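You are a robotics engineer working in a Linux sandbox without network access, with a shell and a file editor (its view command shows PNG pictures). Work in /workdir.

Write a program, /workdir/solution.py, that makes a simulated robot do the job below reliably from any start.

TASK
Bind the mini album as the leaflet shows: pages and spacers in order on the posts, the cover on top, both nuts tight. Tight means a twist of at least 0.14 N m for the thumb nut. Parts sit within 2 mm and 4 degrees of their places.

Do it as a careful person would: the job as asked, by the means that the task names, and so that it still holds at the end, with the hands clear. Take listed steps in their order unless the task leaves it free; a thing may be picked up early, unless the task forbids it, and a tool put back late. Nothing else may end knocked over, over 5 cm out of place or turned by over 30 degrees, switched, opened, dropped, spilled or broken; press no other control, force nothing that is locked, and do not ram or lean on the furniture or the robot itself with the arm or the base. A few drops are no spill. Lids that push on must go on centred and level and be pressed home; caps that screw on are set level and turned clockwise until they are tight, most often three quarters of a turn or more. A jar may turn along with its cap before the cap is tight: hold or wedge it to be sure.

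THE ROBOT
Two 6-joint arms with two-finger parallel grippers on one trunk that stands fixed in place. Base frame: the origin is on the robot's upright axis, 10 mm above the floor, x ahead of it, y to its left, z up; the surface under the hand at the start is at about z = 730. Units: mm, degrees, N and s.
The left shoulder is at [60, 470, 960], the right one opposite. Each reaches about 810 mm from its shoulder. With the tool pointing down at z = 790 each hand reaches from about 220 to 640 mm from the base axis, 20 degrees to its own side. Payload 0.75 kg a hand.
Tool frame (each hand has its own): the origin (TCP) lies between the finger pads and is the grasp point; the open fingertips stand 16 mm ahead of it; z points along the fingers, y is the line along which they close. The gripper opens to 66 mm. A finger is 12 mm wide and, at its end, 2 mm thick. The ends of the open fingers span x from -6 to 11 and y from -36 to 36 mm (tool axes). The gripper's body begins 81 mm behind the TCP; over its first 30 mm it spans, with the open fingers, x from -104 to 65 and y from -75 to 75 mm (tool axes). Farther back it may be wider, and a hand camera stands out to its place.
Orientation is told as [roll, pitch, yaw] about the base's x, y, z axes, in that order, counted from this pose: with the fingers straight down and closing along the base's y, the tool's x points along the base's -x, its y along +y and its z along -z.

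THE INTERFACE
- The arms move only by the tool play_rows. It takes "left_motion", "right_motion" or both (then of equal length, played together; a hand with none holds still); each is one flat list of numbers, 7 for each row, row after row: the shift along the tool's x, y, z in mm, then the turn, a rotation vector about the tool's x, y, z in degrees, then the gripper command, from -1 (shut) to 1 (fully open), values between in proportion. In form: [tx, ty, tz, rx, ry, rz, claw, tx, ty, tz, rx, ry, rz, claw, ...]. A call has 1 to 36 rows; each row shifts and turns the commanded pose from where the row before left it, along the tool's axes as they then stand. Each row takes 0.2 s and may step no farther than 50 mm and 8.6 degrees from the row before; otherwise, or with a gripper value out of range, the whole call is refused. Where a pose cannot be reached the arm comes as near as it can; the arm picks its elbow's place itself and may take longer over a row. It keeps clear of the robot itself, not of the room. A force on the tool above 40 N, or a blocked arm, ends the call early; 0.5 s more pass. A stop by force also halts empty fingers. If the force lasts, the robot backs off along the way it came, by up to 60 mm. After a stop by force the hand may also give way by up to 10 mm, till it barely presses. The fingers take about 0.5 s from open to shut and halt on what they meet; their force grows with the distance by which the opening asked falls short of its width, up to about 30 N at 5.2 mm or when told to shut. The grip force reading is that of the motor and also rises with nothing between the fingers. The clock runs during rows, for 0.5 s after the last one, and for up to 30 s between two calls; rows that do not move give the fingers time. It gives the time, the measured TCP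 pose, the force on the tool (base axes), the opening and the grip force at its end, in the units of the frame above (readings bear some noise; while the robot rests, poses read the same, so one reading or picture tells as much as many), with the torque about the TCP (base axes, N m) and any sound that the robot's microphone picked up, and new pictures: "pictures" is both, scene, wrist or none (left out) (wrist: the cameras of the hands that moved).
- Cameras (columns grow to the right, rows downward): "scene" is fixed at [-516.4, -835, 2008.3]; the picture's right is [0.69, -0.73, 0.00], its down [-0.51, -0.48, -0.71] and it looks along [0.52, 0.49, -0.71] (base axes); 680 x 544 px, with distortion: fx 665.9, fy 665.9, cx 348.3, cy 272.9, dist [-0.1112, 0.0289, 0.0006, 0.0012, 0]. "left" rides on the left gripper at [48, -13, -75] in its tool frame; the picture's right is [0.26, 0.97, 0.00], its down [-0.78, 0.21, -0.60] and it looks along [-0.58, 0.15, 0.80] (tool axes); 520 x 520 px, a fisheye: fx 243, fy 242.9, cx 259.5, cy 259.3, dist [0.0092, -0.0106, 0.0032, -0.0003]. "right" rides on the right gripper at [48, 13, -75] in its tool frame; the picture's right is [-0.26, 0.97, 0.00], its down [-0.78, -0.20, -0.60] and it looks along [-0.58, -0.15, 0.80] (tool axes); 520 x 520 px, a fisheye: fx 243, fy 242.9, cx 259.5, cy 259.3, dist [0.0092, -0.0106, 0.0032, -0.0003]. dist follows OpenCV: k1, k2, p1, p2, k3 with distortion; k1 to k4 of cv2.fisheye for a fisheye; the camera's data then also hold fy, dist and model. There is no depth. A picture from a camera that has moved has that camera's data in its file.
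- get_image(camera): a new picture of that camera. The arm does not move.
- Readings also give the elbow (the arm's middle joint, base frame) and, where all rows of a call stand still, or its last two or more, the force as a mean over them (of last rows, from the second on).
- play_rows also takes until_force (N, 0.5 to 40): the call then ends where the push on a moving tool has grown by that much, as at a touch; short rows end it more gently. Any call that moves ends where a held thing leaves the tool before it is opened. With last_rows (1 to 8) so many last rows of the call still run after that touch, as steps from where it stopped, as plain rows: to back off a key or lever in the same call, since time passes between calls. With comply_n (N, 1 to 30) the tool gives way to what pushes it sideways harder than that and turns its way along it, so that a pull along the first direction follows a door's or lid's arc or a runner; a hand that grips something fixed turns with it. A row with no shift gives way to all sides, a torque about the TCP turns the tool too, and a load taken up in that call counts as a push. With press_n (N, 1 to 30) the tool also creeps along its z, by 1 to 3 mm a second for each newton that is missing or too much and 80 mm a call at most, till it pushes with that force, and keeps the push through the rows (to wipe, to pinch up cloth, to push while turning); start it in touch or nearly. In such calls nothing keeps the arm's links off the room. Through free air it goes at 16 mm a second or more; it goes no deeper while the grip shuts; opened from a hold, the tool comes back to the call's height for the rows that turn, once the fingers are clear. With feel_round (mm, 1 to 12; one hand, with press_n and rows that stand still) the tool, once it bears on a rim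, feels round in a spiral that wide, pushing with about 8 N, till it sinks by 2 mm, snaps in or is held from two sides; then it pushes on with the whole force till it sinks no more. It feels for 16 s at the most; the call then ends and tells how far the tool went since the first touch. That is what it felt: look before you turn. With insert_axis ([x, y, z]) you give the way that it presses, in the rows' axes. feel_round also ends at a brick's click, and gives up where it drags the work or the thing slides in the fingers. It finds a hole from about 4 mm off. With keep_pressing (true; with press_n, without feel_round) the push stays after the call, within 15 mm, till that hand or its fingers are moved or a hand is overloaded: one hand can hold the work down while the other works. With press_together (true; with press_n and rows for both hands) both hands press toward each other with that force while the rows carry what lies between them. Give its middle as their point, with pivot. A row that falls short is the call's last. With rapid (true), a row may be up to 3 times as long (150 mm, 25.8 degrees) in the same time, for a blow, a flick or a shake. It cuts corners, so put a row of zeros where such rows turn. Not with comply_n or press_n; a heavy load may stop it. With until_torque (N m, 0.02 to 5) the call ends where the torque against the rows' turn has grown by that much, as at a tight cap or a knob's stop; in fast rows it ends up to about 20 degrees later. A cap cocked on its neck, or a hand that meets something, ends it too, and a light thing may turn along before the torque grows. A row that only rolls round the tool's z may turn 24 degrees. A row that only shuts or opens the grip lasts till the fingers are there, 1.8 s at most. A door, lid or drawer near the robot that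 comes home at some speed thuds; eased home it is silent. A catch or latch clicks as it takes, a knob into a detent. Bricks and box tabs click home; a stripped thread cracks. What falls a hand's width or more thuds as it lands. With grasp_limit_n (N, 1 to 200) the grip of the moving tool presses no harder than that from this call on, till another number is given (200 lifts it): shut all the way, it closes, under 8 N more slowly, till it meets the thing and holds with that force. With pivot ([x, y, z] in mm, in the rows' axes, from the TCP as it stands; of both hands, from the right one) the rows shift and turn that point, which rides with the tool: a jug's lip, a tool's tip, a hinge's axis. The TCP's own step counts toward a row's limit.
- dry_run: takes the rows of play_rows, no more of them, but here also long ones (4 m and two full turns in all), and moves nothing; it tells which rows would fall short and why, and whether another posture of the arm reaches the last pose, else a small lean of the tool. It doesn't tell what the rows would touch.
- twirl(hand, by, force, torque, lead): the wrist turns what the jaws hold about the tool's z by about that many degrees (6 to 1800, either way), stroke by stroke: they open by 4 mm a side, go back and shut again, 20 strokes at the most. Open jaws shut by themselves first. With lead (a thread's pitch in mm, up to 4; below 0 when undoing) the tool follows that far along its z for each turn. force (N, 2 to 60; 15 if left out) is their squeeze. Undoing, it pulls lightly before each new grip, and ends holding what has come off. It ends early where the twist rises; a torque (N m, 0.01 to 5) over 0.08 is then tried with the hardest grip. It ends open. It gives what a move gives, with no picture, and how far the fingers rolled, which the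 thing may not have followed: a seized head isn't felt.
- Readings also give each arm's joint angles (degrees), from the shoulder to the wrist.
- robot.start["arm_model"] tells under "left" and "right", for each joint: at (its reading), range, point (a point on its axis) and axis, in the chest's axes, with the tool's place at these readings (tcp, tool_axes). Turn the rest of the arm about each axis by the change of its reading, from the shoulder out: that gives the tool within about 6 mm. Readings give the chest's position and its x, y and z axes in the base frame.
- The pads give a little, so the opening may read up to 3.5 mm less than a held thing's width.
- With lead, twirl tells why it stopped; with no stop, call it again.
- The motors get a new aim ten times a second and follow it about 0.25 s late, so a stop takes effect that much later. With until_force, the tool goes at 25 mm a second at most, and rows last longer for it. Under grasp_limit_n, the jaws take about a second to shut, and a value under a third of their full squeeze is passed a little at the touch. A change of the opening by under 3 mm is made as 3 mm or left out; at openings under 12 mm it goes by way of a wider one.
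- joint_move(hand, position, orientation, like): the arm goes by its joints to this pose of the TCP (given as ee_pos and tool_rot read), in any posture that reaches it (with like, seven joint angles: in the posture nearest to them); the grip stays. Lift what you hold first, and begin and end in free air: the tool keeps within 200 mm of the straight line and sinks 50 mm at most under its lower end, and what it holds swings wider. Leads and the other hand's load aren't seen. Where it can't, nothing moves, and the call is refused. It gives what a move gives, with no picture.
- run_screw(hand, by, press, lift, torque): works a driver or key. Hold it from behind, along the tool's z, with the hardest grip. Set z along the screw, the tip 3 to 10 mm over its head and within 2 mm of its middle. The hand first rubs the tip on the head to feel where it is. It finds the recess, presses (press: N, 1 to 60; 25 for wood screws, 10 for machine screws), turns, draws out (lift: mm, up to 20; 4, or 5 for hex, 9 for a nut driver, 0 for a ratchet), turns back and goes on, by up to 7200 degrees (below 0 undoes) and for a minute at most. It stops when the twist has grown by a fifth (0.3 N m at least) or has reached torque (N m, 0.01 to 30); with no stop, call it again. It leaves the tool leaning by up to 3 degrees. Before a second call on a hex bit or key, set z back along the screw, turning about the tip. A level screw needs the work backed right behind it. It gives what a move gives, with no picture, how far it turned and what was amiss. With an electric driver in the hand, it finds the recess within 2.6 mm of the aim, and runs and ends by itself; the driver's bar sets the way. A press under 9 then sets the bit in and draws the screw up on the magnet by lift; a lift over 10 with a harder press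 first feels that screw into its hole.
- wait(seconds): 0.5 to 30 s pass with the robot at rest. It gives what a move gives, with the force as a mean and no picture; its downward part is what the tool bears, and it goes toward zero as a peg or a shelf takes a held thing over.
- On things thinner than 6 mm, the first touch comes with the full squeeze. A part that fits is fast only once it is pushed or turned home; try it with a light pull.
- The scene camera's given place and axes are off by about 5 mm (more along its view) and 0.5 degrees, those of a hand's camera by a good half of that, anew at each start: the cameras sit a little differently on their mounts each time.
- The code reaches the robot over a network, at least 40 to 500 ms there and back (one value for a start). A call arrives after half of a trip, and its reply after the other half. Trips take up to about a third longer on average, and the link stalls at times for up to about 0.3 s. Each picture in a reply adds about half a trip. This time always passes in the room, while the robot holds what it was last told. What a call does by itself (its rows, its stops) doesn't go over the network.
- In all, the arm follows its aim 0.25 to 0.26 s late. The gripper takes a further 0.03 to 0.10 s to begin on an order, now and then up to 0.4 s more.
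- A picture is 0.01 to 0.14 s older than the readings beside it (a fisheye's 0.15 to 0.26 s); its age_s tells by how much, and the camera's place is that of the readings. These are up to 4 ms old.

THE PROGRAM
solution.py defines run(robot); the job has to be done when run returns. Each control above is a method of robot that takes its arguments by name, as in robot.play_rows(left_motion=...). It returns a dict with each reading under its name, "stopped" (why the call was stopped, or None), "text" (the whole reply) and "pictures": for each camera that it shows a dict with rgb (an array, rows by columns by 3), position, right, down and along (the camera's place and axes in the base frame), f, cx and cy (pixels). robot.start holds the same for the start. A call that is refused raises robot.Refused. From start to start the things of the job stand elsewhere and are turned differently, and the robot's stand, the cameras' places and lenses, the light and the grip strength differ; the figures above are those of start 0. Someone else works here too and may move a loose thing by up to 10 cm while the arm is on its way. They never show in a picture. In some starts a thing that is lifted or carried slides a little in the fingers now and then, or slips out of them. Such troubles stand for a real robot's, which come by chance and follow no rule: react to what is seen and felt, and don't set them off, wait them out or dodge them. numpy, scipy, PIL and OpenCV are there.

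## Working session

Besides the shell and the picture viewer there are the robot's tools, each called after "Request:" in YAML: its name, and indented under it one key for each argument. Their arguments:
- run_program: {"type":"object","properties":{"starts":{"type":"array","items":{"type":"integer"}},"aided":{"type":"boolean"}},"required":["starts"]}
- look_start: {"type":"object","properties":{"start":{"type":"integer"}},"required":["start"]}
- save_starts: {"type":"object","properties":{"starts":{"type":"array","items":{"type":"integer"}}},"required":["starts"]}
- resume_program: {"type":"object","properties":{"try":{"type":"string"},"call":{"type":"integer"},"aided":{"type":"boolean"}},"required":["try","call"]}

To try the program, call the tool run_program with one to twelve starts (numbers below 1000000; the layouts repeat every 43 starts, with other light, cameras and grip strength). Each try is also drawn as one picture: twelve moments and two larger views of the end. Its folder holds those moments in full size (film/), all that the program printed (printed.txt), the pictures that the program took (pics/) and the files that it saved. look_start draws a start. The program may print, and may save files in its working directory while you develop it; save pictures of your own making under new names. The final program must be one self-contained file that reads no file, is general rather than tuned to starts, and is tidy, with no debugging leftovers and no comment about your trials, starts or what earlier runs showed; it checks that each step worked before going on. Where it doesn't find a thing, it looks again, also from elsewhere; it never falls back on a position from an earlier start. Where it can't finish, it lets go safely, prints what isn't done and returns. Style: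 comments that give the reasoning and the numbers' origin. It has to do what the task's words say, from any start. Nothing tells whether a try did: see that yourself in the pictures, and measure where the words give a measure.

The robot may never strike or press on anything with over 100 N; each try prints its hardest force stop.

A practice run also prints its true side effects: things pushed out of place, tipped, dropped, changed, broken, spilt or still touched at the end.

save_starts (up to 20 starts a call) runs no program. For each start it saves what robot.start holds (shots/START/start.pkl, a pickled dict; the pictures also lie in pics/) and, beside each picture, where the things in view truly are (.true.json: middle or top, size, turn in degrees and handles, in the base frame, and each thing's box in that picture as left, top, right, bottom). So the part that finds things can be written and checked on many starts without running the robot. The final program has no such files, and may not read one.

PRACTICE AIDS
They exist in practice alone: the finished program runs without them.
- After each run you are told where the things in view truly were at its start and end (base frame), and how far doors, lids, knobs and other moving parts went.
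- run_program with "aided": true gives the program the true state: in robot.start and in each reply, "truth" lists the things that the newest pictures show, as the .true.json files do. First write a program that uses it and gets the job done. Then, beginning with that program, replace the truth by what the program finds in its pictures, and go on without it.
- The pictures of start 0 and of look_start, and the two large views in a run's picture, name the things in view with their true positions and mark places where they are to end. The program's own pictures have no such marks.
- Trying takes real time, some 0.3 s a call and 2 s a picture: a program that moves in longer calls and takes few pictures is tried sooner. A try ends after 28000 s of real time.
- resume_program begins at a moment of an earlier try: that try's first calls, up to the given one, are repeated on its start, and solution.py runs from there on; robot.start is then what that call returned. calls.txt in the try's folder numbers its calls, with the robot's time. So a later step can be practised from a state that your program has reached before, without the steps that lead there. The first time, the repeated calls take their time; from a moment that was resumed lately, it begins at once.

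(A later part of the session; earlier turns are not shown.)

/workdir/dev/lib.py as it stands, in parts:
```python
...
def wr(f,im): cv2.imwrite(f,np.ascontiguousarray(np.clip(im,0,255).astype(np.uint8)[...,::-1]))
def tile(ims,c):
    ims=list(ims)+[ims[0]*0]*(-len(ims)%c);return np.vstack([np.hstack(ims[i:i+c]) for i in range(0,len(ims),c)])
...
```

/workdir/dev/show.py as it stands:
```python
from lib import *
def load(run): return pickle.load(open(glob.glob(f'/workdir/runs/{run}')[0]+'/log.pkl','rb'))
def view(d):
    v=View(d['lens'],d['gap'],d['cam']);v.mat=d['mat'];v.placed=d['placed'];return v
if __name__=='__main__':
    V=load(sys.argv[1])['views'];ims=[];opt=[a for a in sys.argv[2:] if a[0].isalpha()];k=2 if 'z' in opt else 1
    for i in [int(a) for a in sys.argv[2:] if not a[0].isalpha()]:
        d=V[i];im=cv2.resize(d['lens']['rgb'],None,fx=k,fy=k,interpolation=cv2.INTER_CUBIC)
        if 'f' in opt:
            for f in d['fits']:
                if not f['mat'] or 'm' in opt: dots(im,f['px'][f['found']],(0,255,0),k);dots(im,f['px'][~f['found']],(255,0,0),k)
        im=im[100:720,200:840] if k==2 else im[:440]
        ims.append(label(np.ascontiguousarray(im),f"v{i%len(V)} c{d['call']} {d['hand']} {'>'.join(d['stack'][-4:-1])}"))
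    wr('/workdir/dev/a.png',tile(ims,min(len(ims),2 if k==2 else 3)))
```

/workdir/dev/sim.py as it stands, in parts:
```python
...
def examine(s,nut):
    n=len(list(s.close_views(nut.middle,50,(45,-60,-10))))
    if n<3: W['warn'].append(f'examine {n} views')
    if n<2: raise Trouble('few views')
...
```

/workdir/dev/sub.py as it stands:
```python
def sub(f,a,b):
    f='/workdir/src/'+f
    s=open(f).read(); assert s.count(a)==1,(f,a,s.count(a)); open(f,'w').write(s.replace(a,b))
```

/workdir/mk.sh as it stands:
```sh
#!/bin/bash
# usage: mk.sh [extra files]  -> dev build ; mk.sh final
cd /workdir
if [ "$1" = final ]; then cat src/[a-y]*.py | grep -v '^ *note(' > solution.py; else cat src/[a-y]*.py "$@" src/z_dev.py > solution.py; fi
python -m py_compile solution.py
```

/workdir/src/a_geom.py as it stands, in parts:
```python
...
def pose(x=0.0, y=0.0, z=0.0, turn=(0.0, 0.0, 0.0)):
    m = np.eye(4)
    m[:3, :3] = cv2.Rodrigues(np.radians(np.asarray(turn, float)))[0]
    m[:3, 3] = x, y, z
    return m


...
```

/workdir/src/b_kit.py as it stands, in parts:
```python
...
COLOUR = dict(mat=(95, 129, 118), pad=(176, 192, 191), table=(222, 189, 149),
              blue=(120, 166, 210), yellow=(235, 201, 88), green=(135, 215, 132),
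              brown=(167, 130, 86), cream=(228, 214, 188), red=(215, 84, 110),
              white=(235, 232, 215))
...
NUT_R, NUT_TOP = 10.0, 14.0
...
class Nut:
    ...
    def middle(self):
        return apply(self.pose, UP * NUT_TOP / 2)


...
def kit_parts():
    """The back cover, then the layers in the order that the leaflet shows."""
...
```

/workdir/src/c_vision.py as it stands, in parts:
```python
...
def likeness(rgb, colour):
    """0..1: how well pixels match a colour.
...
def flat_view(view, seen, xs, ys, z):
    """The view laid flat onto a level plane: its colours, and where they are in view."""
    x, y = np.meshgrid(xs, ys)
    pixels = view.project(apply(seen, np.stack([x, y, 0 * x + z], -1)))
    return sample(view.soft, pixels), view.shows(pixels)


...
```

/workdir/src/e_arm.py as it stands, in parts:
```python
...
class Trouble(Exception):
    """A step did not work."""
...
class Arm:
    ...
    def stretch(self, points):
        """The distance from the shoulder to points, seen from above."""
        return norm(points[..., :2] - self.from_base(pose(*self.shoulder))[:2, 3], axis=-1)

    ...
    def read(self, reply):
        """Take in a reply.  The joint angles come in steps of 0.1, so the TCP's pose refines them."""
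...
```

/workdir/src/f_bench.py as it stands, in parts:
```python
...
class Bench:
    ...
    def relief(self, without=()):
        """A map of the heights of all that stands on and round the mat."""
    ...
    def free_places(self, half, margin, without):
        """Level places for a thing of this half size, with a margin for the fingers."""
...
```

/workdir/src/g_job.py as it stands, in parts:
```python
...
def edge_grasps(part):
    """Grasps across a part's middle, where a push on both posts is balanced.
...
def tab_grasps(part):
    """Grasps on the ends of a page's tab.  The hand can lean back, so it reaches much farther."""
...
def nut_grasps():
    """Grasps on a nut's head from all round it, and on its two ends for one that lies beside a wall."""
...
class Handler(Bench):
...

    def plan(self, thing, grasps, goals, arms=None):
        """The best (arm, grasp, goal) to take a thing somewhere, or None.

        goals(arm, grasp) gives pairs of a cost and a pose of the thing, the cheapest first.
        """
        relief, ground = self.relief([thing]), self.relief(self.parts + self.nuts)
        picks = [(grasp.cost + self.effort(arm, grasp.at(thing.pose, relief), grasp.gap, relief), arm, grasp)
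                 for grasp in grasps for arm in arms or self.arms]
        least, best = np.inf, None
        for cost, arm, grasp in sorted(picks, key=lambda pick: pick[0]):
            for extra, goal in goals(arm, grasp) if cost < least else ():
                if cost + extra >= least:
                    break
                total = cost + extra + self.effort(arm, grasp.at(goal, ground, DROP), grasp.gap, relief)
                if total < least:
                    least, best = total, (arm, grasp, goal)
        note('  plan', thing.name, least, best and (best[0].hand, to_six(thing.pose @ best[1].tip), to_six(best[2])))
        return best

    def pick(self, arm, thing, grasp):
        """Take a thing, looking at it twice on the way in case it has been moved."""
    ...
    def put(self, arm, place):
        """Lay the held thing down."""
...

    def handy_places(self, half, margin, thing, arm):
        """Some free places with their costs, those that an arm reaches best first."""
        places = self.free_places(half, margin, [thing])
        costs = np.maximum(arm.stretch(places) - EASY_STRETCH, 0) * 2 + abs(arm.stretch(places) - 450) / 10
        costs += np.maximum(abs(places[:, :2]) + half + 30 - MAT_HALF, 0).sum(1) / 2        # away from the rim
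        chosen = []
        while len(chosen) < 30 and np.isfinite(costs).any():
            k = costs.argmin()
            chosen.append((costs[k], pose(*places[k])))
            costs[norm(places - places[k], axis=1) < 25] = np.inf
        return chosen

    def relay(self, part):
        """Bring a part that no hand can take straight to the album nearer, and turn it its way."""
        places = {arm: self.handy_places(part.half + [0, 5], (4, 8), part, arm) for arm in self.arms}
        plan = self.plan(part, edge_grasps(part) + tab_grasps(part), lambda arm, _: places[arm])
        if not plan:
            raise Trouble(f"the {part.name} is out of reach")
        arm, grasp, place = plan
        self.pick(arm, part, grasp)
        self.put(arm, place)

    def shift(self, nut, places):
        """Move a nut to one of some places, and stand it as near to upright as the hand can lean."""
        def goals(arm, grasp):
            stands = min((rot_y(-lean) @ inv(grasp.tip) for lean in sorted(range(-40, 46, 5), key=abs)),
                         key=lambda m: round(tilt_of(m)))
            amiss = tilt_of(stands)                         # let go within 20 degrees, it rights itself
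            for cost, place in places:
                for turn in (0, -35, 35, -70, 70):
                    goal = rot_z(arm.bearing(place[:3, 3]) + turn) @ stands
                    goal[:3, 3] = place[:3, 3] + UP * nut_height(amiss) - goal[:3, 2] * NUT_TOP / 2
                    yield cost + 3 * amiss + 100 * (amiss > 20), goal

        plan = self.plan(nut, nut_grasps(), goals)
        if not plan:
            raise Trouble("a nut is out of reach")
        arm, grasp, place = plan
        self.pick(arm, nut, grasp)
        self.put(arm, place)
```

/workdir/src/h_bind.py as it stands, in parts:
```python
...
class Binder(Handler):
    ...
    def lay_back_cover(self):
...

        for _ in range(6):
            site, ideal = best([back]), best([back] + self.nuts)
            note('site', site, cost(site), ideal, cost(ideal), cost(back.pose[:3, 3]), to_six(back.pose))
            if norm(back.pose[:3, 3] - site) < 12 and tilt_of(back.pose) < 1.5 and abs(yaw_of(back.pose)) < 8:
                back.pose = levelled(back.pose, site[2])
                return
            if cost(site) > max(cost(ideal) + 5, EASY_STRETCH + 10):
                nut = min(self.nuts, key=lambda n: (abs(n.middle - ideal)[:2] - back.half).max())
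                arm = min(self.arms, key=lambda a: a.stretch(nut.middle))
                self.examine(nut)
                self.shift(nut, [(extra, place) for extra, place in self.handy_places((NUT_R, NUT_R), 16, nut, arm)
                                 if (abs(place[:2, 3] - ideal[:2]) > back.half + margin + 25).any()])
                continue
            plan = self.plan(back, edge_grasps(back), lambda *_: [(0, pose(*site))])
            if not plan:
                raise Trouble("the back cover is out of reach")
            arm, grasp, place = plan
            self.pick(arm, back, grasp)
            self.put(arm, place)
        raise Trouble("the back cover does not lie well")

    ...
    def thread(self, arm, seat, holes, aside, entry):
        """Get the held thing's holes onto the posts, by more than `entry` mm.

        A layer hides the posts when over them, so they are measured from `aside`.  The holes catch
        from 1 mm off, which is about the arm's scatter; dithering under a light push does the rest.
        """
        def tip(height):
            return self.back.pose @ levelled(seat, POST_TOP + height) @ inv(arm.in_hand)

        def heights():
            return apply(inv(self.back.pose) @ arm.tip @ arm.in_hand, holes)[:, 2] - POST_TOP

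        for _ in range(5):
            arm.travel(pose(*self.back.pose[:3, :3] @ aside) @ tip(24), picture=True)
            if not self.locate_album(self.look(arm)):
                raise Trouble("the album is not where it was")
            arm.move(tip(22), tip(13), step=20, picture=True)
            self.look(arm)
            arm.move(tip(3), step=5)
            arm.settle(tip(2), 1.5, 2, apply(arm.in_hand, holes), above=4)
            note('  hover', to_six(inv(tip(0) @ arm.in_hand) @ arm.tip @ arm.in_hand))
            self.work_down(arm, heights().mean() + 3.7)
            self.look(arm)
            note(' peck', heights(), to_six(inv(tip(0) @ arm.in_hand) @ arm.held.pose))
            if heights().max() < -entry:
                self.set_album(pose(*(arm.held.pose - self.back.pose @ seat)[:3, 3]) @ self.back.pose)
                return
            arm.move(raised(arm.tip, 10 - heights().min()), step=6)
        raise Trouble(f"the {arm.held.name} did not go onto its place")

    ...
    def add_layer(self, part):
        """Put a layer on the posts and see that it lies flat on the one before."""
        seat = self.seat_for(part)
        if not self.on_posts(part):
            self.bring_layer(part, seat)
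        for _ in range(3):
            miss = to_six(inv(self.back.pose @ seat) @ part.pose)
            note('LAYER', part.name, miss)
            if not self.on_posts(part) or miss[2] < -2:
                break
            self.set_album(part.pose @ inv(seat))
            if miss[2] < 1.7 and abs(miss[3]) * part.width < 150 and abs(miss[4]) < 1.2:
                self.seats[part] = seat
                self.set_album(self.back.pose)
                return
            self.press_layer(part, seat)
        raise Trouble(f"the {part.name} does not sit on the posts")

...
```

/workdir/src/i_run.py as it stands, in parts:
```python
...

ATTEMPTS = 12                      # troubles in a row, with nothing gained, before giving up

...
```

```bash
cd /workdir/dev && python - <<'E'
from sub import sub
sub('g_job.py','''    def plan(self, thing, grasps, goals, arms=None):''','''    def plan(self, thing, grasps, goals, arms=None, without=()):''')
sub('g_job.py','''        relief, ground = self.relief([thing]), self.relief(self.parts + self.nuts)
        picks''','''        relief, ground = self.relief([thing, *without]), self.relief(self.parts + self.nuts)
        picks''')
sub('g_job.py','''    def handy_places(self, half, margin, thing, arm):''','''    def handy_places(self, arm, without, half=(NUT_R, NUT_R), margin=16):''')
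sub('g_job.py','''self.free_places(half, margin, [thing])''','''self.free_places(half, margin, without)''')
s=open('/workdir/src/g_job.py').read()
a=s.index('    def relay(');b=s.index('    def shift(')
s=s[:a]+'''    def carry(self, thing, plan):
        if not plan:
            raise Trouble(f"the {thing.name} is out of reach")
        arm, grasp, place = plan
        self.pick(arm, thing, grasp)
        self.put(arm, place)

    def relay(self, part):
        """Bring a part that no hand can take straight to its place nearer, or make room for that."""
        def plan(without):
            places = {arm: self.handy_places(arm, [part, *without], part.half + [0, 5], (4, 8)) for arm in self.arms}
            return self.plan(part, edge_grasps(part) + tab_grasps(part), lambda arm, _: places[arm], without=without)

        direct = plan([])
        roomy = direct or plan(self.nuts)
        if roomy is direct:
            self.carry(part, direct)
        else:
            self.make_room(part, roomy[2][:3, 3])

    def make_room(self, part, place):
        """Move the nut that is most in the way of a part's place, if possible off the mat's free middle."""
        def clearance(point):
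            return (abs(point - place)[:2] - part.half).max()

        nut = min(self.nuts, key=lambda n: clearance(n.middle))
        arm = min(self.arms, key=lambda a: a.stretch(nut.middle))
        self.examine(nut)
        places = [(cost + 30 * (abs(spot[:2, 3] - [0, -50]) < (130, 60)).all(), spot)
                  for cost, spot in self.handy_places(arm, [nut]) if clearance(spot[:3, 3]) > 48]
        self.shift(nut, sorted(places, key=lambda p: p[0]))

'''+s[b:]
a=s.index('        plan = self.plan(nut, nut_grasps(), goals)')
s=s[:a]+'        self.carry(nut, self.plan(nut, nut_grasps(), goals))\n'
s=s.replace('len(chosen) < 30','len(chosen) < 50')
open('/workdir/src/g_job.py','w').write(s)
s=open('/workdir/src/h_bind.py').read()
a=s.index('                nut = min(self.nuts, key=lambda n: (abs(n.middle - ideal)');b=s.index('        raise Trouble("the back cover does not lie well")')
s=s[:a]+'''                self.make_room(back, ideal)
                continue
            plan = self.plan(back, edge_grasps(back), lambda *_: [(0, pose(*site))])
            if plan:
                self.carry(back, plan)
            else:
                self.relay(back)
'''+s[b:]
s=s.replace("self.handy_places((NUT_R, NUT_R), 16, nut, arm)","self.handy_places(arm, [nut])")
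s=s.replace("""        for _ in range(3):
            ways =""","""        for _ in range(5):
            ways =""")
open('/workdir/src/h_bind.py','w').write(s)
E
export OMP_NUM_THREADS=1; python sim.py | grep -v 'examine 2' | cut -c1-170
```

```text
 0 ok bac:r0 blu:r0 fir:r0 yel:l0 sec:l0 gre:l0 fro:r0 thu:r12 ->0 thu:l0 thu:r0 c243 p86 3s
      right examine>close_views>view_from>travel>move hand -4 [  86.5 -108.9   58.8] held 99 other 365
 1 ok bac:r16 blu:r0 fir:r0 yel:l0 sec:l0 gre:l8 fro:r0 thu:l30 ->0 thu:l0 thu:r0 c249 p87 3s
 2 ok bac:r16 blu:r0 fir:r0 yel:l0 sec:l0 gre:l0 fro:r0 thu:l0 thu:r0 c231 p80 2s
 3 ok thu:r0 ->0 bac:l8 blu:r0 fir:r0 yel:l0 sec:l0 gre:l0 fro:r0 thu:r0 ->0 thu:l0 thu:r0 c265 p94 6s
 4 ok bac:l16 blu:r9 fir:r0 yel:l0 sec:l0 gre:l0 fro:r0 thu:r5 ->0 thu:l0 thu:r0 c249 p87 7s
 5 ok thu:r0 ->0 bac:r0 blu:r0 fir:r0 yel:l0 sec:l0 gre:l0 fro:r0 thu:l55 ->85 thu:l55 ->0 thu:l0 thu:r0 c277 p101 4s
 6 ok bac:l0 blu:r8 fir:r8 yel:l0 sec:l0 gre:l0 fro:r8 thu:l17 ->90 thu:l55 ->0 thu:l0 thu:r20 ->0 thu:r0 c280 p101 4s
 7 ok thu:l0 ->0 bac:r0 blu:r0 fir:r0 yel:l0 sec:l0 gre:l0 fro:r0 thu:l0 thu:r0 c249 p87 3s
 8 ok thu:l0 ->0 bac:l0 blu:r0 fir:r0 yel:l0 sec:l0 gre:l0 fro:r0 thu:l0 thu:l25 ->0 thu:r0 c265 p94 3s
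 9 ok bac:r8 blu:r0 fir:r0 yel:l0 sec:l0 gre:l0 fro:r0 thu:r32 ->5 thu:l0 thu:r20 ->0 thu:r0 c261 p93 3s
      right shift>carry>pick>pick>move hand -4 [120.7 210.4  -4. ] held 99 other 441
10 ok thu:r0 ->0 bac:l0 blu:r0 fir:r0 yel:l0 sec:l0 gre:l0 fro:r0 thu:l0 thu:r0 c248 p86 3s
11 ok thu:r0 ->0 bac:l0 blu:r30T blu:l0 fir:r0 yel:l0 sec:l0 gre:l0 fro:r16 thu:l5 ->0 thu:l0 thu:r0 c275 p99 4s
12 ok bac:l0 blu:r16 fir:r0 yel:l0 sec:l0 gre:l0 fro:r0 thu:l20 ->0 thu:l0 thu:r45 ->0 thu:r0 c263 p93 3s
13 ok bac:r16 blu:r0 fir:r0 yel:l0 sec:l0 gre:l0 fro:r0 thu:r35 ->0 thu:l0 thu:r0 c248 p87 3s
14 ok bac:l16 blu:r0 fir:r0 yel:l0 sec:l0 gre:l0 fro:r0 thu:l0 thu:l50 ->5 thu:r0 c249 p87 3s
15 ok thu:r0 ->0 thu:r0 ->0 bac:l8 blu:r30T blu:l0 fir:r0 yel:l0 sec:l0 gre:l0 fro:r0 thu:r15 ->0 thu:l0 thu:r0 c291 p106 19s
16 ok thu:l0 ->0 bac:l0 blu:r11 fir:r0 yel:l0 sec:l0 gre:l0 fro:r0 thu:l0 thu:l10 ->0 thu:r0 c261 p94 11s
17 ok bac:l0 blu:r0 fir:r0 yel:l16 sec:l0 gre:l30T gre:r0 fro:r0 thu:r25 ->0 thu:l0 thu:r0 c259 p92 5s
18 ok bac:r8 blu:r0 fir:r0 yel:l8 sec:l0 gre:l30T gre:r0 fro:r0 thu:r45 ->5 thu:l20 ->0 thu:l0 thu:r18 ->0 thu:r0 c286 p105 7s
      right shift>carry>pick>pick>move hand -45 [-62.5 206.7  -5.8] held 99 other 472
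19 ok bac:l0 blu:r30 fir:r0 yel:l0 sec:l0 gre:l0 fro:r0 thu:l0 thu:l30 ->0 thu:r0 c249 p87 3s
20 ok bac:r24 blu:r0 fir:r0 yel:l0 sec:l0 gre:l16 fro:r0 thu:l0 thu:r40 ->0 thu:r0 c247 p87 2s
21 ok bac:r16 blu:r0 fir:r0 yel:l0 sec:l0 gre:l0 fro:r0 thu:l15 ->0 thu:l0 thu:r0 c248 p87 9s
22 ok bac:r0 blu:r30T blu:r0 fir:r0 yel:l0 sec:l0 gre:l0 fro:r4 thu:l13 ->15 thu:l0 thu:r0 c258 p92 3s
23 ok thu:r10 ->0 bac:r0 blu:r0 fir:r0 yel:l0 sec:l0 gre:l16 fro:r0 thu:l0 thu:r0 c249 p87 3s
24 ok thu:l0 ->0 bac:r16 blu:r0 fir:r0 yel:l0 sec:l0 gre:l0 fro:r0 thu:l0 thu:r0 c250 p87 3s
25 ok thu:l0 ->0 thu:l0 ->0 bac:l0 blu:r30T blu:l0 fir:r0 yel:l0 sec:l0 gre:l0 fro:r0 thu:l0 thu:l20 ->0 thu:r0 c291 p106 7s
26 ok thu:l0 ->0 bac:r0 blu:r0 fir:r0 yel:l0 sec:l0 gre:l16 fro:r0 thu:l0 thu:r0 c249 p87 3s
27 ok thu:l0 ->0 bac:l0 blu:r0 fir:r0 yel:l0 sec:l0 gre:l16 fro:r0 thu:l0 thu:r15 ->0 thu:r0 c265 p94 4s
28 ok thu:r0 ->0 bac:l24 blu:r0 fir:r0 yel:l0 sec:l0 gre:l0 fro:r0 thu:l0 thu:r0 c250 p87 3s
29 ok thu:l0 ->0 thu:r0 ->0 bac:r16 blu:r0 fir:r0 yel:l0 sec:l0 gre:l0 fro:r0 thu:l0 thu:r0 c264 p94 4s
```

```bash
cd /workdir && sed -i 's/^ATTEMPTS = 12 /ATTEMPTS = 4  /' src/i_run.py && ./mk.sh && cat > t.sh <<'E'
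#!/bin/bash
# key lines of the latest runs
cd /workdir; n=$(ls runs | tail -1 | cut -d_ -f1); for d in runs/${1:-${n}_*}; do echo "== $d"; grep -E "${2:-TROUBLE|LAYER|peck|Error|cpu|examine}" $d/notes.txt | cut -c1-200; done
E
chmod +x t.sh
```

```text
(no output)
```

Request:
run_program:
  starts: [4,7]

```text
start 4: the program ran to its end; ended at 959 s after 439 calls; force stops 0; side effects: none; picture: runs/035_start4/film.png
truly, at the start (base frame, mm): album back cover middle [488.0, 20.0, 764.0], turned -76.0 degrees; album page middle [585.0, -167.0, 752.0], turned -76.0 degrees; spacer strip middle [321.0, 188.0, 750.0], turned -76.0 degrees; album page middle [395.0, 207.0, 752.0], turned -76.0 degrees; spacer strip middle [423.0, -209.0, 750.0], turned -76.0 degrees; album page middle [482.0, 230.0, 750.0], turned -76.0 degrees; album front cover middle [501.0, -189.0, 750.0], turned -76.0 degrees; thumb nut middle [316.0, -126.0, 747.0], turned -164.0 degrees; thumb nut middle [339.0, -160.0, 747.0], turned 20.0 degrees; album project board middle [430.0, 5.0, 740.0], turned -76.0 degrees
truly, at the end (base frame, mm): album back cover middle [352.0, 4.0, 756.0], turned -136.0 degrees; album page middle [349.0, 6.0, 747.0], turned -136.0 degrees; album page middle [349.0, 6.0, 753.0], turned -136.0 degrees; album page middle [349.0, 6.0, 757.0], turned -136.0 degrees; album front cover middle [352.0, 3.0, 760.0], turned -136.0 degrees; thumb nut middle [325.0, -48.0, 768.0], turned -19.0 degrees; battery light bar middle [653.0, -542.0, 749.0], turned -76.0 degrees; tree layer middle [698.0, -530.0, 791.0], turned -76.0 degrees; scalloped mount middle [744.0, -519.0, 791.0], turned -76.0 degrees
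Trying again: the album was not found.
Trying again: the album was not found.
Trying again: the album was not found.
Trying again: the album was not found.
Not done: the album was not found.

start 7: the program ran to its end; ended at 653 s after 305 calls; force stops 0; side effects: none; picture: runs/035_start7/film.png
truly, at the start (base frame, mm): album back cover middle [434.0, -70.0, 773.0], turned -97.0 degrees; album page middle [455.0, -279.0, 761.0], turned -97.0 degrees; spacer strip middle [339.0, 148.0, 759.0], turned -97.0 degrees; album page middle [415.0, 138.0, 761.0], turned -97.0 degrees; spacer strip middle [290.0, -259.0, 759.0], turned -97.0 degrees; album page middle [504.0, 128.0, 759.0], turned -97.0 degrees; album front cover middle [369.0, -269.0, 759.0], turned -97.0 degrees; thumb nut middle [299.0, 17.0, 756.0], turned -86.0 degrees; thumb nut middle [316.0, -152.0, 756.0], turned 158.0 degrees; album project board middle [374.0, -63.0, 749.0], turned -97.0 degrees; tree layer middle [451.0, -649.0, 800.0], turned -96.0 degrees; scalloped mount middle [498.0, -653.0, 800.0], turned -96.0 degrees; grass layer middle [549.0, -658.0, 800.0], turned -96.0 degrees; battery light bar middle [404.0, -644.0, 758.0], turned -96.0 degrees; sky layer middle [594.0, -663.0, 800.0], turned -96.0 degrees; album leaflet middle [711.0, -6.0, 873.0], turned -94.0 degrees
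truly, at the end (base frame, mm): album back cover middle [248.0, -14.0, 765.0], turned -103.0 degrees; album page middle [244.0, -13.0, 756.0], turned -103.0 degrees; album page middle [244.0, -13.0, 762.0], turned -103.0 degrees; album page middle [244.0, -13.0, 766.0], turned -103.0 degrees; album front cover middle [248.0, -14.0, 769.0], turned -103.0 degrees; thumb nut middle [278.0, 36.0, 777.0], turned -115.0 degrees; thumb nut middle [253.0, -71.0, 777.0], turned 143.0 degrees; tree layer middle [451.0, -649.0, 800.0], turned -96.0 degrees; battery light bar middle [404.0, -644.0, 758.0], turned -96.0 degrees; scalloped mount middle [498.0, -653.0, 800.0], turned -96.0 degrees; grass layer middle [549.0, -658.0, 800.0], turned -96.0 degrees; album project board middle [374.0, -63.0, 749.0], turned -97.0 degrees; sky layer middle [594.0, -663.0, 800.0], turned -96.0 degrees
Trying again: the nut is not seen in the fingers.
The album is bound and both nuts are tight.
```

```bash
cd /workdir; ./t.sh; ./t.sh 035_start4 'stroke|twist|pressed|regrasp' | cut -c1-100
```

```text
== runs/035_start4
[c33 v12]  peck [-4.46 -3.17] [ 0.37  1.35 -3.81 -0.   -0.68 -0.22]
[c41 v13] LAYER blue page [-0.08 -0.23 -0.13  0.21  0.1  -0.22]
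[c54 v19]  peck [-5.93 -5.47] [ 0.37 -0.43 -5.7  -0.22 -0.24 -0.01]
[c59 v20] LAYER first spacer [ 0.   -2.37  0.08  0.06  0.11 -0.49]
[c77 v26]  peck [-5.21 -5.52] [ 2.81  1.24 -5.51  0.46  0.16  0.31]
[c82 v27] LAYER yellow page [-0.05  0.27  0.36 -0.   -0.07 -0.01]
[c96 v33]  peck [-4.01 -4.26] [ 0.94  0.16 -4.13  0.86  0.13 -0.11]
[c104 v34] LAYER second spacer [-0.54 -0.47  4.53 -0.87  2.78 -0.12]
[c111 v36] LAYER second spacer [ 0.81 -0.58 -0.23 -0.88  0.21  0.72]
[c127 v42]  peck [-3.8  -3.97] [ 4.77 -0.15 -4.15  0.84  0.09  0.  ]
[c131 v43] LAYER green page [-0.09 -0.34  0.45 -0.38 -0.18 -0.14]
[c148 v49]  peck [-8.07 -7.82] [-1.93 -1.94 -8.27  1.04 -0.13  0.17]
[c151 v50] LAYER front cover [-0.26 -0.35  1.3   2.31 -0.12 -0.11]
[c154 v53]   examine 3 [  97.92 -142.96    6.43] [ 0.06 -0.03  1.  ] 1.50
[c167 v60]   examine 3 [-130.81 -122.01    6.97] [ 0.17 -0.04  0.98] 1.42
[c182 v66]  peck [-6.02] [ 1.75  0.7  -6.02 -0.06 -0.52  0.01]
[c251 v79]   examine 3 [ 137.13 -129.87    6.22] [ 0.02 -0.05  1.  ] 1.47
[c272 v85]  peck [-5.51] [ 1.75  1.49 -5.51  0.09 -0.05  0.23]
[c366 v110] TROUBLE the album was not found ['run', 'work', 'check_album', 'search_album']
[c390 v124] TROUBLE the album was not found ['run', 'recover', 'check_album', 'search_album']
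[c414 v138] TROUBLE the album was not found ['run', 'recover', 'check_album', 'search_album']
[c438 v152] TROUBLE the album was not found ['run', 'recover', 'check_album', 'search_album']
[c439 v152] cpu 34.66
== runs/035_start7
[c8 v4]   examine 3 [-70.93 -83.85   6.74] [-0.04 -0.04  1.  ] 1.45
[c42 v19]  peck [-6.33 -6.19] [-0.35 -0.93 -6.3   0.14 -0.08  0.13]
[c48 v20] LAYER blue page [ 0.28 -0.05 -0.01  0.04  0.17  0.06]
[c60 v26]  peck [-5.16 -4.53] [-0.11  0.08 -4.84  0.81 -0.32 -0.04]
[c65 v27] LAYER first spacer [ 0.39 -1.37  0.23  0.52 -0.09 -0.05]
[c82 v33]  peck [-6.54 -9.73] [ 0.34  1.02 -8.49  1.13  1.66 -0.22]
[c87 v34] LAYER yellow page [ 0.08 -0.31  0.41 -0.08 -0.06  0.  ]
[c100 v40]  peck [-4.94 -4.53] [ 3.96  0.48 -4.74 -0.42 -0.21 -0.15]
[c109 v41] LAYER second spacer [ 0.   -3.36  0.08 -0.   -0.04 -0.  ]
[c120 v47]  peck [-5.14 -5.74] [-0.45 -1.4  -5.42 -0.07  0.32  0.02]
[c129 v48] LAYER green page [-0.66 -0.22  0.58 -0.72 -0.12  0.06]
[c140 v54]  peck [-4.74 -3.97] [ 0.63  0.12 -4.35 -0.01 -0.4   0.14]
[c143 v55] LAYER front cover [-0.26  0.03  1.42  0.52 -0.66 -0.06]
[c147 v58]   examine 3 [-166.95  -97.28    6.72] [ 0.05 -0.02  1.  ] 1.46
[c158 v64]  peck [-4.71] [-0.52 -1.63 -4.71  0.17  0.06  0.13]
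[c213 v77]   examine 3 [ 95.02 -47.07   7.51] [ 0.05 -0.01  1.  ] 1.52
[c222 v81] TROUBLE the nut is not seen in the fingers ['run', 'work', 'g', 'add_nut', 'g', 'thread', 'look', 'held_nut']
[c233 v86]   examine 3 [ 95.6  -46.5    7.17] [0.08 0.01 1.  ] 1.53
[c243 v92]  peck [-5.] [ 0.28  0.67 -5.    0.09 -0.27 -0.11]
[c305 v107] cpu 14.59
== runs/035_start4
[c186 v67]   pressed [ 2.46 -3.31 -2.73 -0.87 -0.54  0.52] [-8.2, -8.5, 14.3]
[c187 v67]  stroke 125.92 25.74 0.07 17.70
[c188 v68]   regrasp [-1.34  2.65 -2.95 -0.09 -0.95 -0.  ]
[c193 v68]  stroke 286.90 25.14 0.05 18.60
[c195 v69]   regrasp [ 0.95 -1.75 -0.57  0.07 -0.19  0.21]
[c199 v69]  stroke 287.99 24.54 0.05 17.70
[c201 v70]   regrasp [-0.11 -0.42  1.25 -0.18  0.27  0.15]
[c203 v70]  stroke 288.20 23.94 0.07 18.90
[c204 v71]   regrasp [ 1.11  1.59 -1.9   0.06 -0.1   0.  ]
[c208 v71]  stroke 288.48 23.34 0.05 17.70
[c210 v72]   regrasp [ 0.8   0.05 -0.11 -0.18  0.3   0.04]
[c212 v72]  stroke 288.11 22.74 0.04 18.60
[c214 v73]   regrasp [ 0.53 -1.54 -0.92 -0.27 -0.09  0.3 ]
[c217 v73]  stroke 287.51 22.14 0.07 18.60
[c219 v74]   regrasp [ 0.87  0.53 -1.16 -0.06 -0.08 -0.06]
[c221 v74]  stroke 250.30 21.62 -0.13 17.70
[c223 v75]   regrasp [-3.07  0.12 -3.29  0.15  0.26  0.78]
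[c228 v76]   regrasp [-0.7   1.06 -3.05  0.21  0.34 -0.1 ]
[c230 v76]    twist -55.63 0.15 18.60
[c231 v76]    twist -50.61 0.12 18.60
[c232 v76]    twist -45.53 0.17 18.60
[c233 v76]    twist -40.70 0.20 18.60
[c234 v76]    twist -35.89 0.16 18.60
[c235 v76]    twist -30.91 0.21 18.60
[c236 v76]    twist -25.62 0.18 18.90
[c237 v76]    twist -20.22 0.16 18.90
[c238 v76]    twist -15.89 0.19 18.90
[c239 v76]    twist -10.22 0.13 18.60
[c240 v76]    twist -5.23 0.08 18.30
[c241 v76]    twist -0.20 0.04 17.70
[c242 v76]    twist 3.91 0.26 17.70
[c243 v76]    twist 8.97 0.29 17.70
[c276 v86]   pressed [ 2.87  2.43 -3.16  0.37 -1.09 -0.22] [-2.7, 4.3, 12.5]
[c277 v86]  stroke 192.10 25.60 0.05 18.30
[c278 v87]   regrasp [ 2.46 -0.18 -1.54  0.   -0.5   0.  ]
[c283 v87]  stroke 287.59 25.00 0.00 18.60
[c284 v88]   regrasp [-2.66  1.76 -0.95 -0.03 -0.13 -0.  ]
[c288 v88]  stroke 287.71 24.40 0.08 17.70
[c289 v89]   regrasp [-0.92 -0.94 -2.3   0.27 -0.26  0.  ]
[c293 v89]  stroke 287.62 23.80 0.04 18.60
[c295 v90]   regrasp [-2.82 -1.68  4.98 -0.42  0.74  0.09]
[c298 v90]  stroke 287.81 23.20 0.02 18.60
[c299 v91]   regrasp [-1.18  2.2   0.19  0.4   0.11 -0.  ]
[c303 v91]  stroke 288.52 22.60 -0.01 17.70
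[c305 v92]   regrasp [ 0.1  -0.4   1.32  0.02  0.24 -0.41]
[c307 v92]  stroke 287.68 22.00 0.04 18.90
[c308 v93]   regrasp [-0.45  0.48  0.17  0.18  0.25 -0.  ]
[c310 v93]  stroke 217.77 21.55 -0.11 18.30
[c311 v94]   regrasp [-3.33  0.57  0.15 -0.11  0.48  0.  ]
[c315 v94]    twist -56.78 0.11 18.30
[c316 v94]    twist -51.70 0.17 18.30
[c317 v94]    twist -46.80 0.16 18.30
[c318 v94]    twist -41.47 0.07 18.30
[c319 v94]    twist -35.80 0.06 18.30
[c320 v94]    twist -31.29 0.11 18.30
[c321 v94]    twist -26.20 0.10 18.30
[c322 v94]    twist -21.39 0.06 18.30
[c323 v94]    twist -16.49 0.11 18.30
[c324 v94]    twist -11.50 0.07 18.30
[c325 v95]   regrasp [-3.   -1.33  1.07  0.04  0.49 -0.  ]
[c330 v95]  stroke 52.27 21.50 -0.14 17.70
[c331 v96]   regrasp [-0.28 -0.36 -0.81  0.61  0.2  -0.  ]
[c333 v96]    twist -56.51 0.01 18.30
[c334 v96]    twist -51.18 -0.05 17.70
[c335 v96]    twist -47.10 0.19 17.70
[c336 v96]    twist -41.97 0.20 17.70
[c337 v96]    twist -37.59 0.27 17.70
[c338 v96]    twist -32.00 0.27 17.70
```

View /workdir/runs/035_start4/film.png

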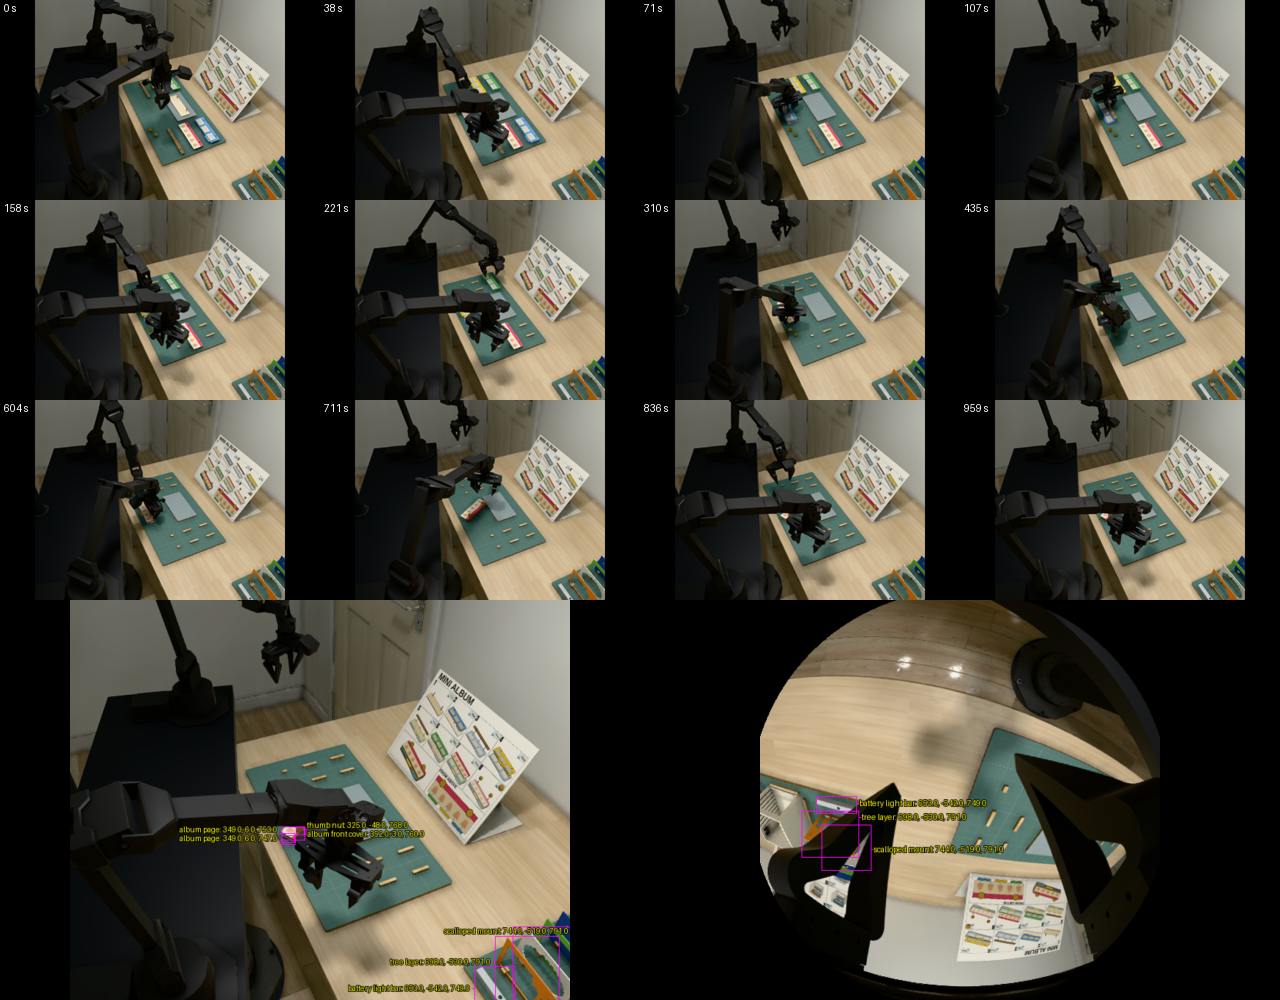

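```bash
cd /workdir/dev && python show.py 035_start4 75 76 86 94 95 97; grep -E "album|find" ../runs/035_start4/notes.txt | sed -n 7,16p
```

```text
[c175 v64]   album 0.81 0.51 [ 0.43 -1.21  0.33  0.   -0.05 -0.37]
[c263 v83]   album 0.98 0.96 [-4.06  1.07  0.09 -0.01 -0.03  0.28]
[c343 v97]   album not seen 0.30 0.23 24.67
[c344 v98]   album not seen 0.36 0.34 15.30
[c346 v99]   album not seen 0.28 0.29 10.76
[c347 v100]   album not seen 0.27 0.21 27.87
[c349 v101]   album not seen 0.27 0.18 19.24
[c350 v102]   album not seen 0.26 0.21 22.67
[c352 v103]   album not seen 0.25 0.09 29.36
[c354 v104]   album not seen 0.33 0.17 40.32
```

View /workdir/dev/a.png

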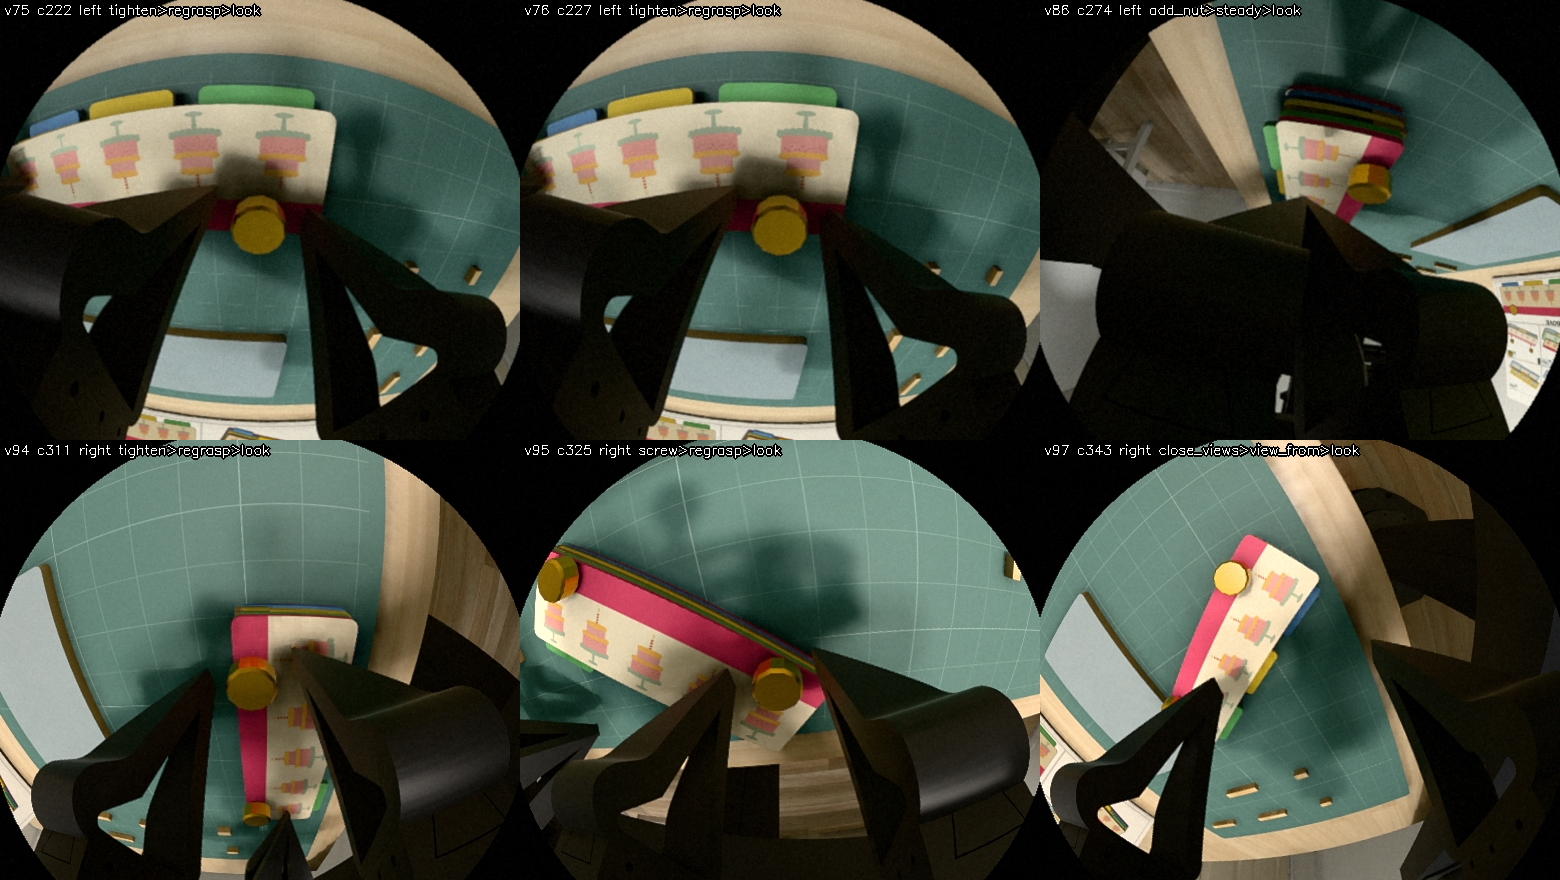

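```bash
cd /workdir/dev && grep -n -B6 TROUBLE ../runs/035_start7/notes.txt | cut -c1-150; cd ..; ./t.sh 035_start7 'twist|pressed|steady' | cut -c1-100; cd dev; python show.py 035_start7 79 80 81 z
```

```text
237-[c214 v78]   nut 1.53 [ 95.11 -46.98   7.  ] [0.09 0.09 0.  ]
238-[c215 v79]   nut 1.55 [ 95.26 -46.98   7.  ] [ 0.15 -0.01 -0.  ]
239-[c219 v79]   at [ 0.19 -0.08 -0.08  0.07  0.11  0.18]
240-[c220 v80]   nut 1.37 [-1.68  0.05  4.01] [-0.26  0.05  0.01]
241-[c221 v80] # thread
242-[c222 v81]   nut 0.33 [-1.31 -0.18  4.  ] [ 0.36 -0.18 -0.01]
243:[c222 v81] TROUBLE the nut is not seen in the fingers ['run', 'work', 'g', 'add_nut', 'g', 'thread', 'look', 'held_nut']
== runs/035_start7
[c159 v64] steady 32.83 [  27.82 -139.26   27.56  -67.76  -14.61 -142.06]
[c162 v65]   pressed [ 2.27 -5.2  -2.95 -0.97 -0.83  0.63] [-2.8, -3.2, 12.3]
[c196 v74]    twist -56.41 0.10 18.70
[c197 v74]    twist -51.32 0.11 18.40
[c198 v74]    twist -46.43 0.09 18.40
[c199 v74]    twist -41.82 0.11 18.40
[c200 v74]    twist -36.61 0.13 18.40
[c201 v74]    twist -31.41 0.17 18.40
[c202 v74]    twist -26.81 0.22 18.40
[c203 v74]    twist -21.91 0.18 18.40
[c204 v74]    twist -16.83 0.28 18.40
[c205 v74]    twist -12.10 0.29 18.00
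[c244 v92] steady 29.52 [ -98.1  -131.35   27.02    1.43  -44.98    3.46]
[c247 v93]   pressed [ 3.56  1.91 -3.81  0.48 -0.82  0.15] [-3.1, 5.1, 11.8]
[c283 v102]    twist -56.89 0.10 18.70
[c284 v102]    twist -52.00 0.12 18.70
[c285 v102]    twist -46.91 0.16 18.70
[c286 v102]    twist -41.89 0.18 18.70
[c287 v102]    twist -37.10 0.18 18.70
[c288 v102]    twist -31.98 0.14 18.40
[c289 v102]    twist -27.28 0.18 18.40
[c290 v102]    twist -22.19 0.21 18.40
[c291 v102]    twist -17.47 0.26 18.40
[c292 v102]    twist -12.20 0.23 18.40
[c293 v102]    twist -7.39 0.28 18.40
```

View /workdir/dev/a.png

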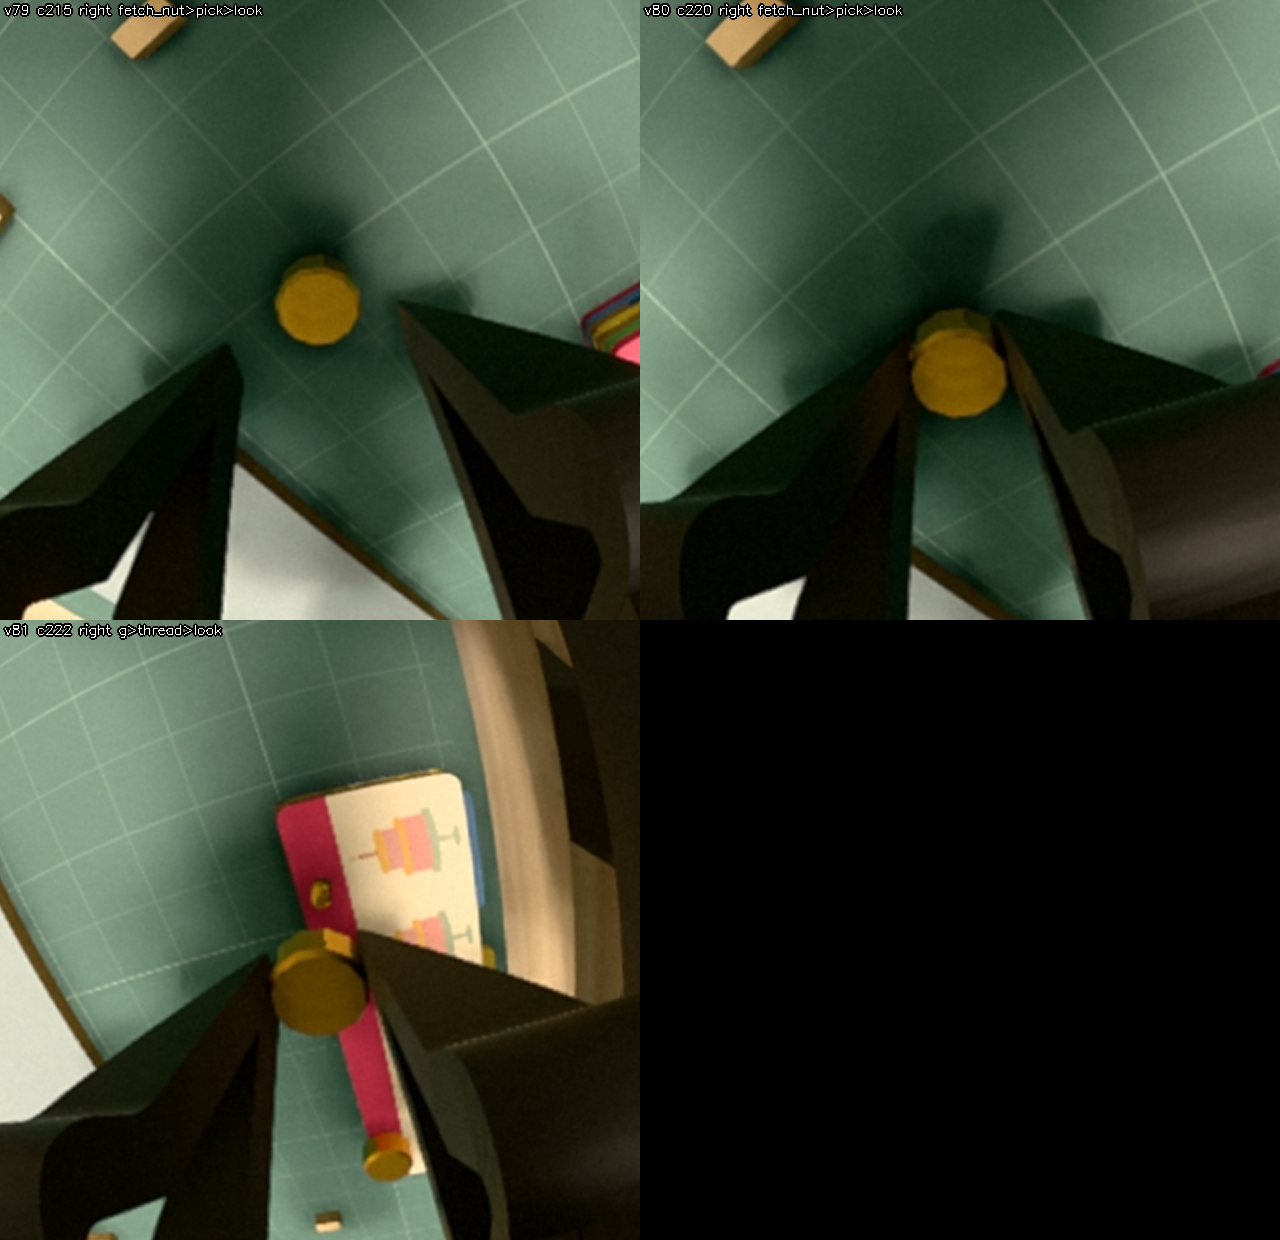

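```bash
cd /workdir/dev && cat > z3.py <<'E'
from show import *
import lib
lib.note=lambda *a:None
V=load('035_start7')['views'];d=V[81];rgb=d['lens']['rgb']
for y in range(207,260,6): print(y,[tuple(int(c) for c in cv2.blur(rgb,(3,3))[y,x]) for x in (245,260,275,300)])
V=load('035_start4')['views'];v=view(V[97]);part=kit_parts()[-1]
xs, ys = np.arange(-420, 420, 3.), np.arange(-230, 240, 3.)
ims=[]
for i in (97,100):
    v=view(V[i]);rgb,shown=flat_view(v,v.mat,xs,ys,21)
    ims+=[rgb[::-1],np.dstack([likeness(rgb,COLOUR['red'])*shown*255,likeness(rgb,COLOUR['cream'])*shown*255,shown*60])[::-1]]
wr('a.png',cv2.resize(tile(ims,2),None,fx=2,fy=2))
E
python z3.py
```

```text
207 [(37, 50, 20), (105, 68, 2), (107, 25, 18), (195, 138, 78)]
213 [(73, 69, 5), (93, 66, 1), (112, 70, 10), (46, 33, 11)]
219 [(148, 108, 11), (92, 63, 0), (50, 30, 4), (44, 34, 12)]
225 [(88, 59, 0), (88, 61, 0), (65, 45, 5), (41, 32, 10)]
231 [(83, 57, 0), (92, 64, 1), (77, 53, 1), (40, 30, 8)]
237 [(86, 59, 2), (89, 61, 0), (81, 57, 2), (38, 29, 7)]
243 [(77, 54, 0), (94, 66, 1), (82, 56, 1), (39, 33, 12)]
249 [(78, 53, 1), (92, 64, 0), (87, 57, 2), (47, 46, 25)]
255 [(78, 88, 63), (94, 68, 6), (165, 42, 56), (50, 46, 27)]
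```

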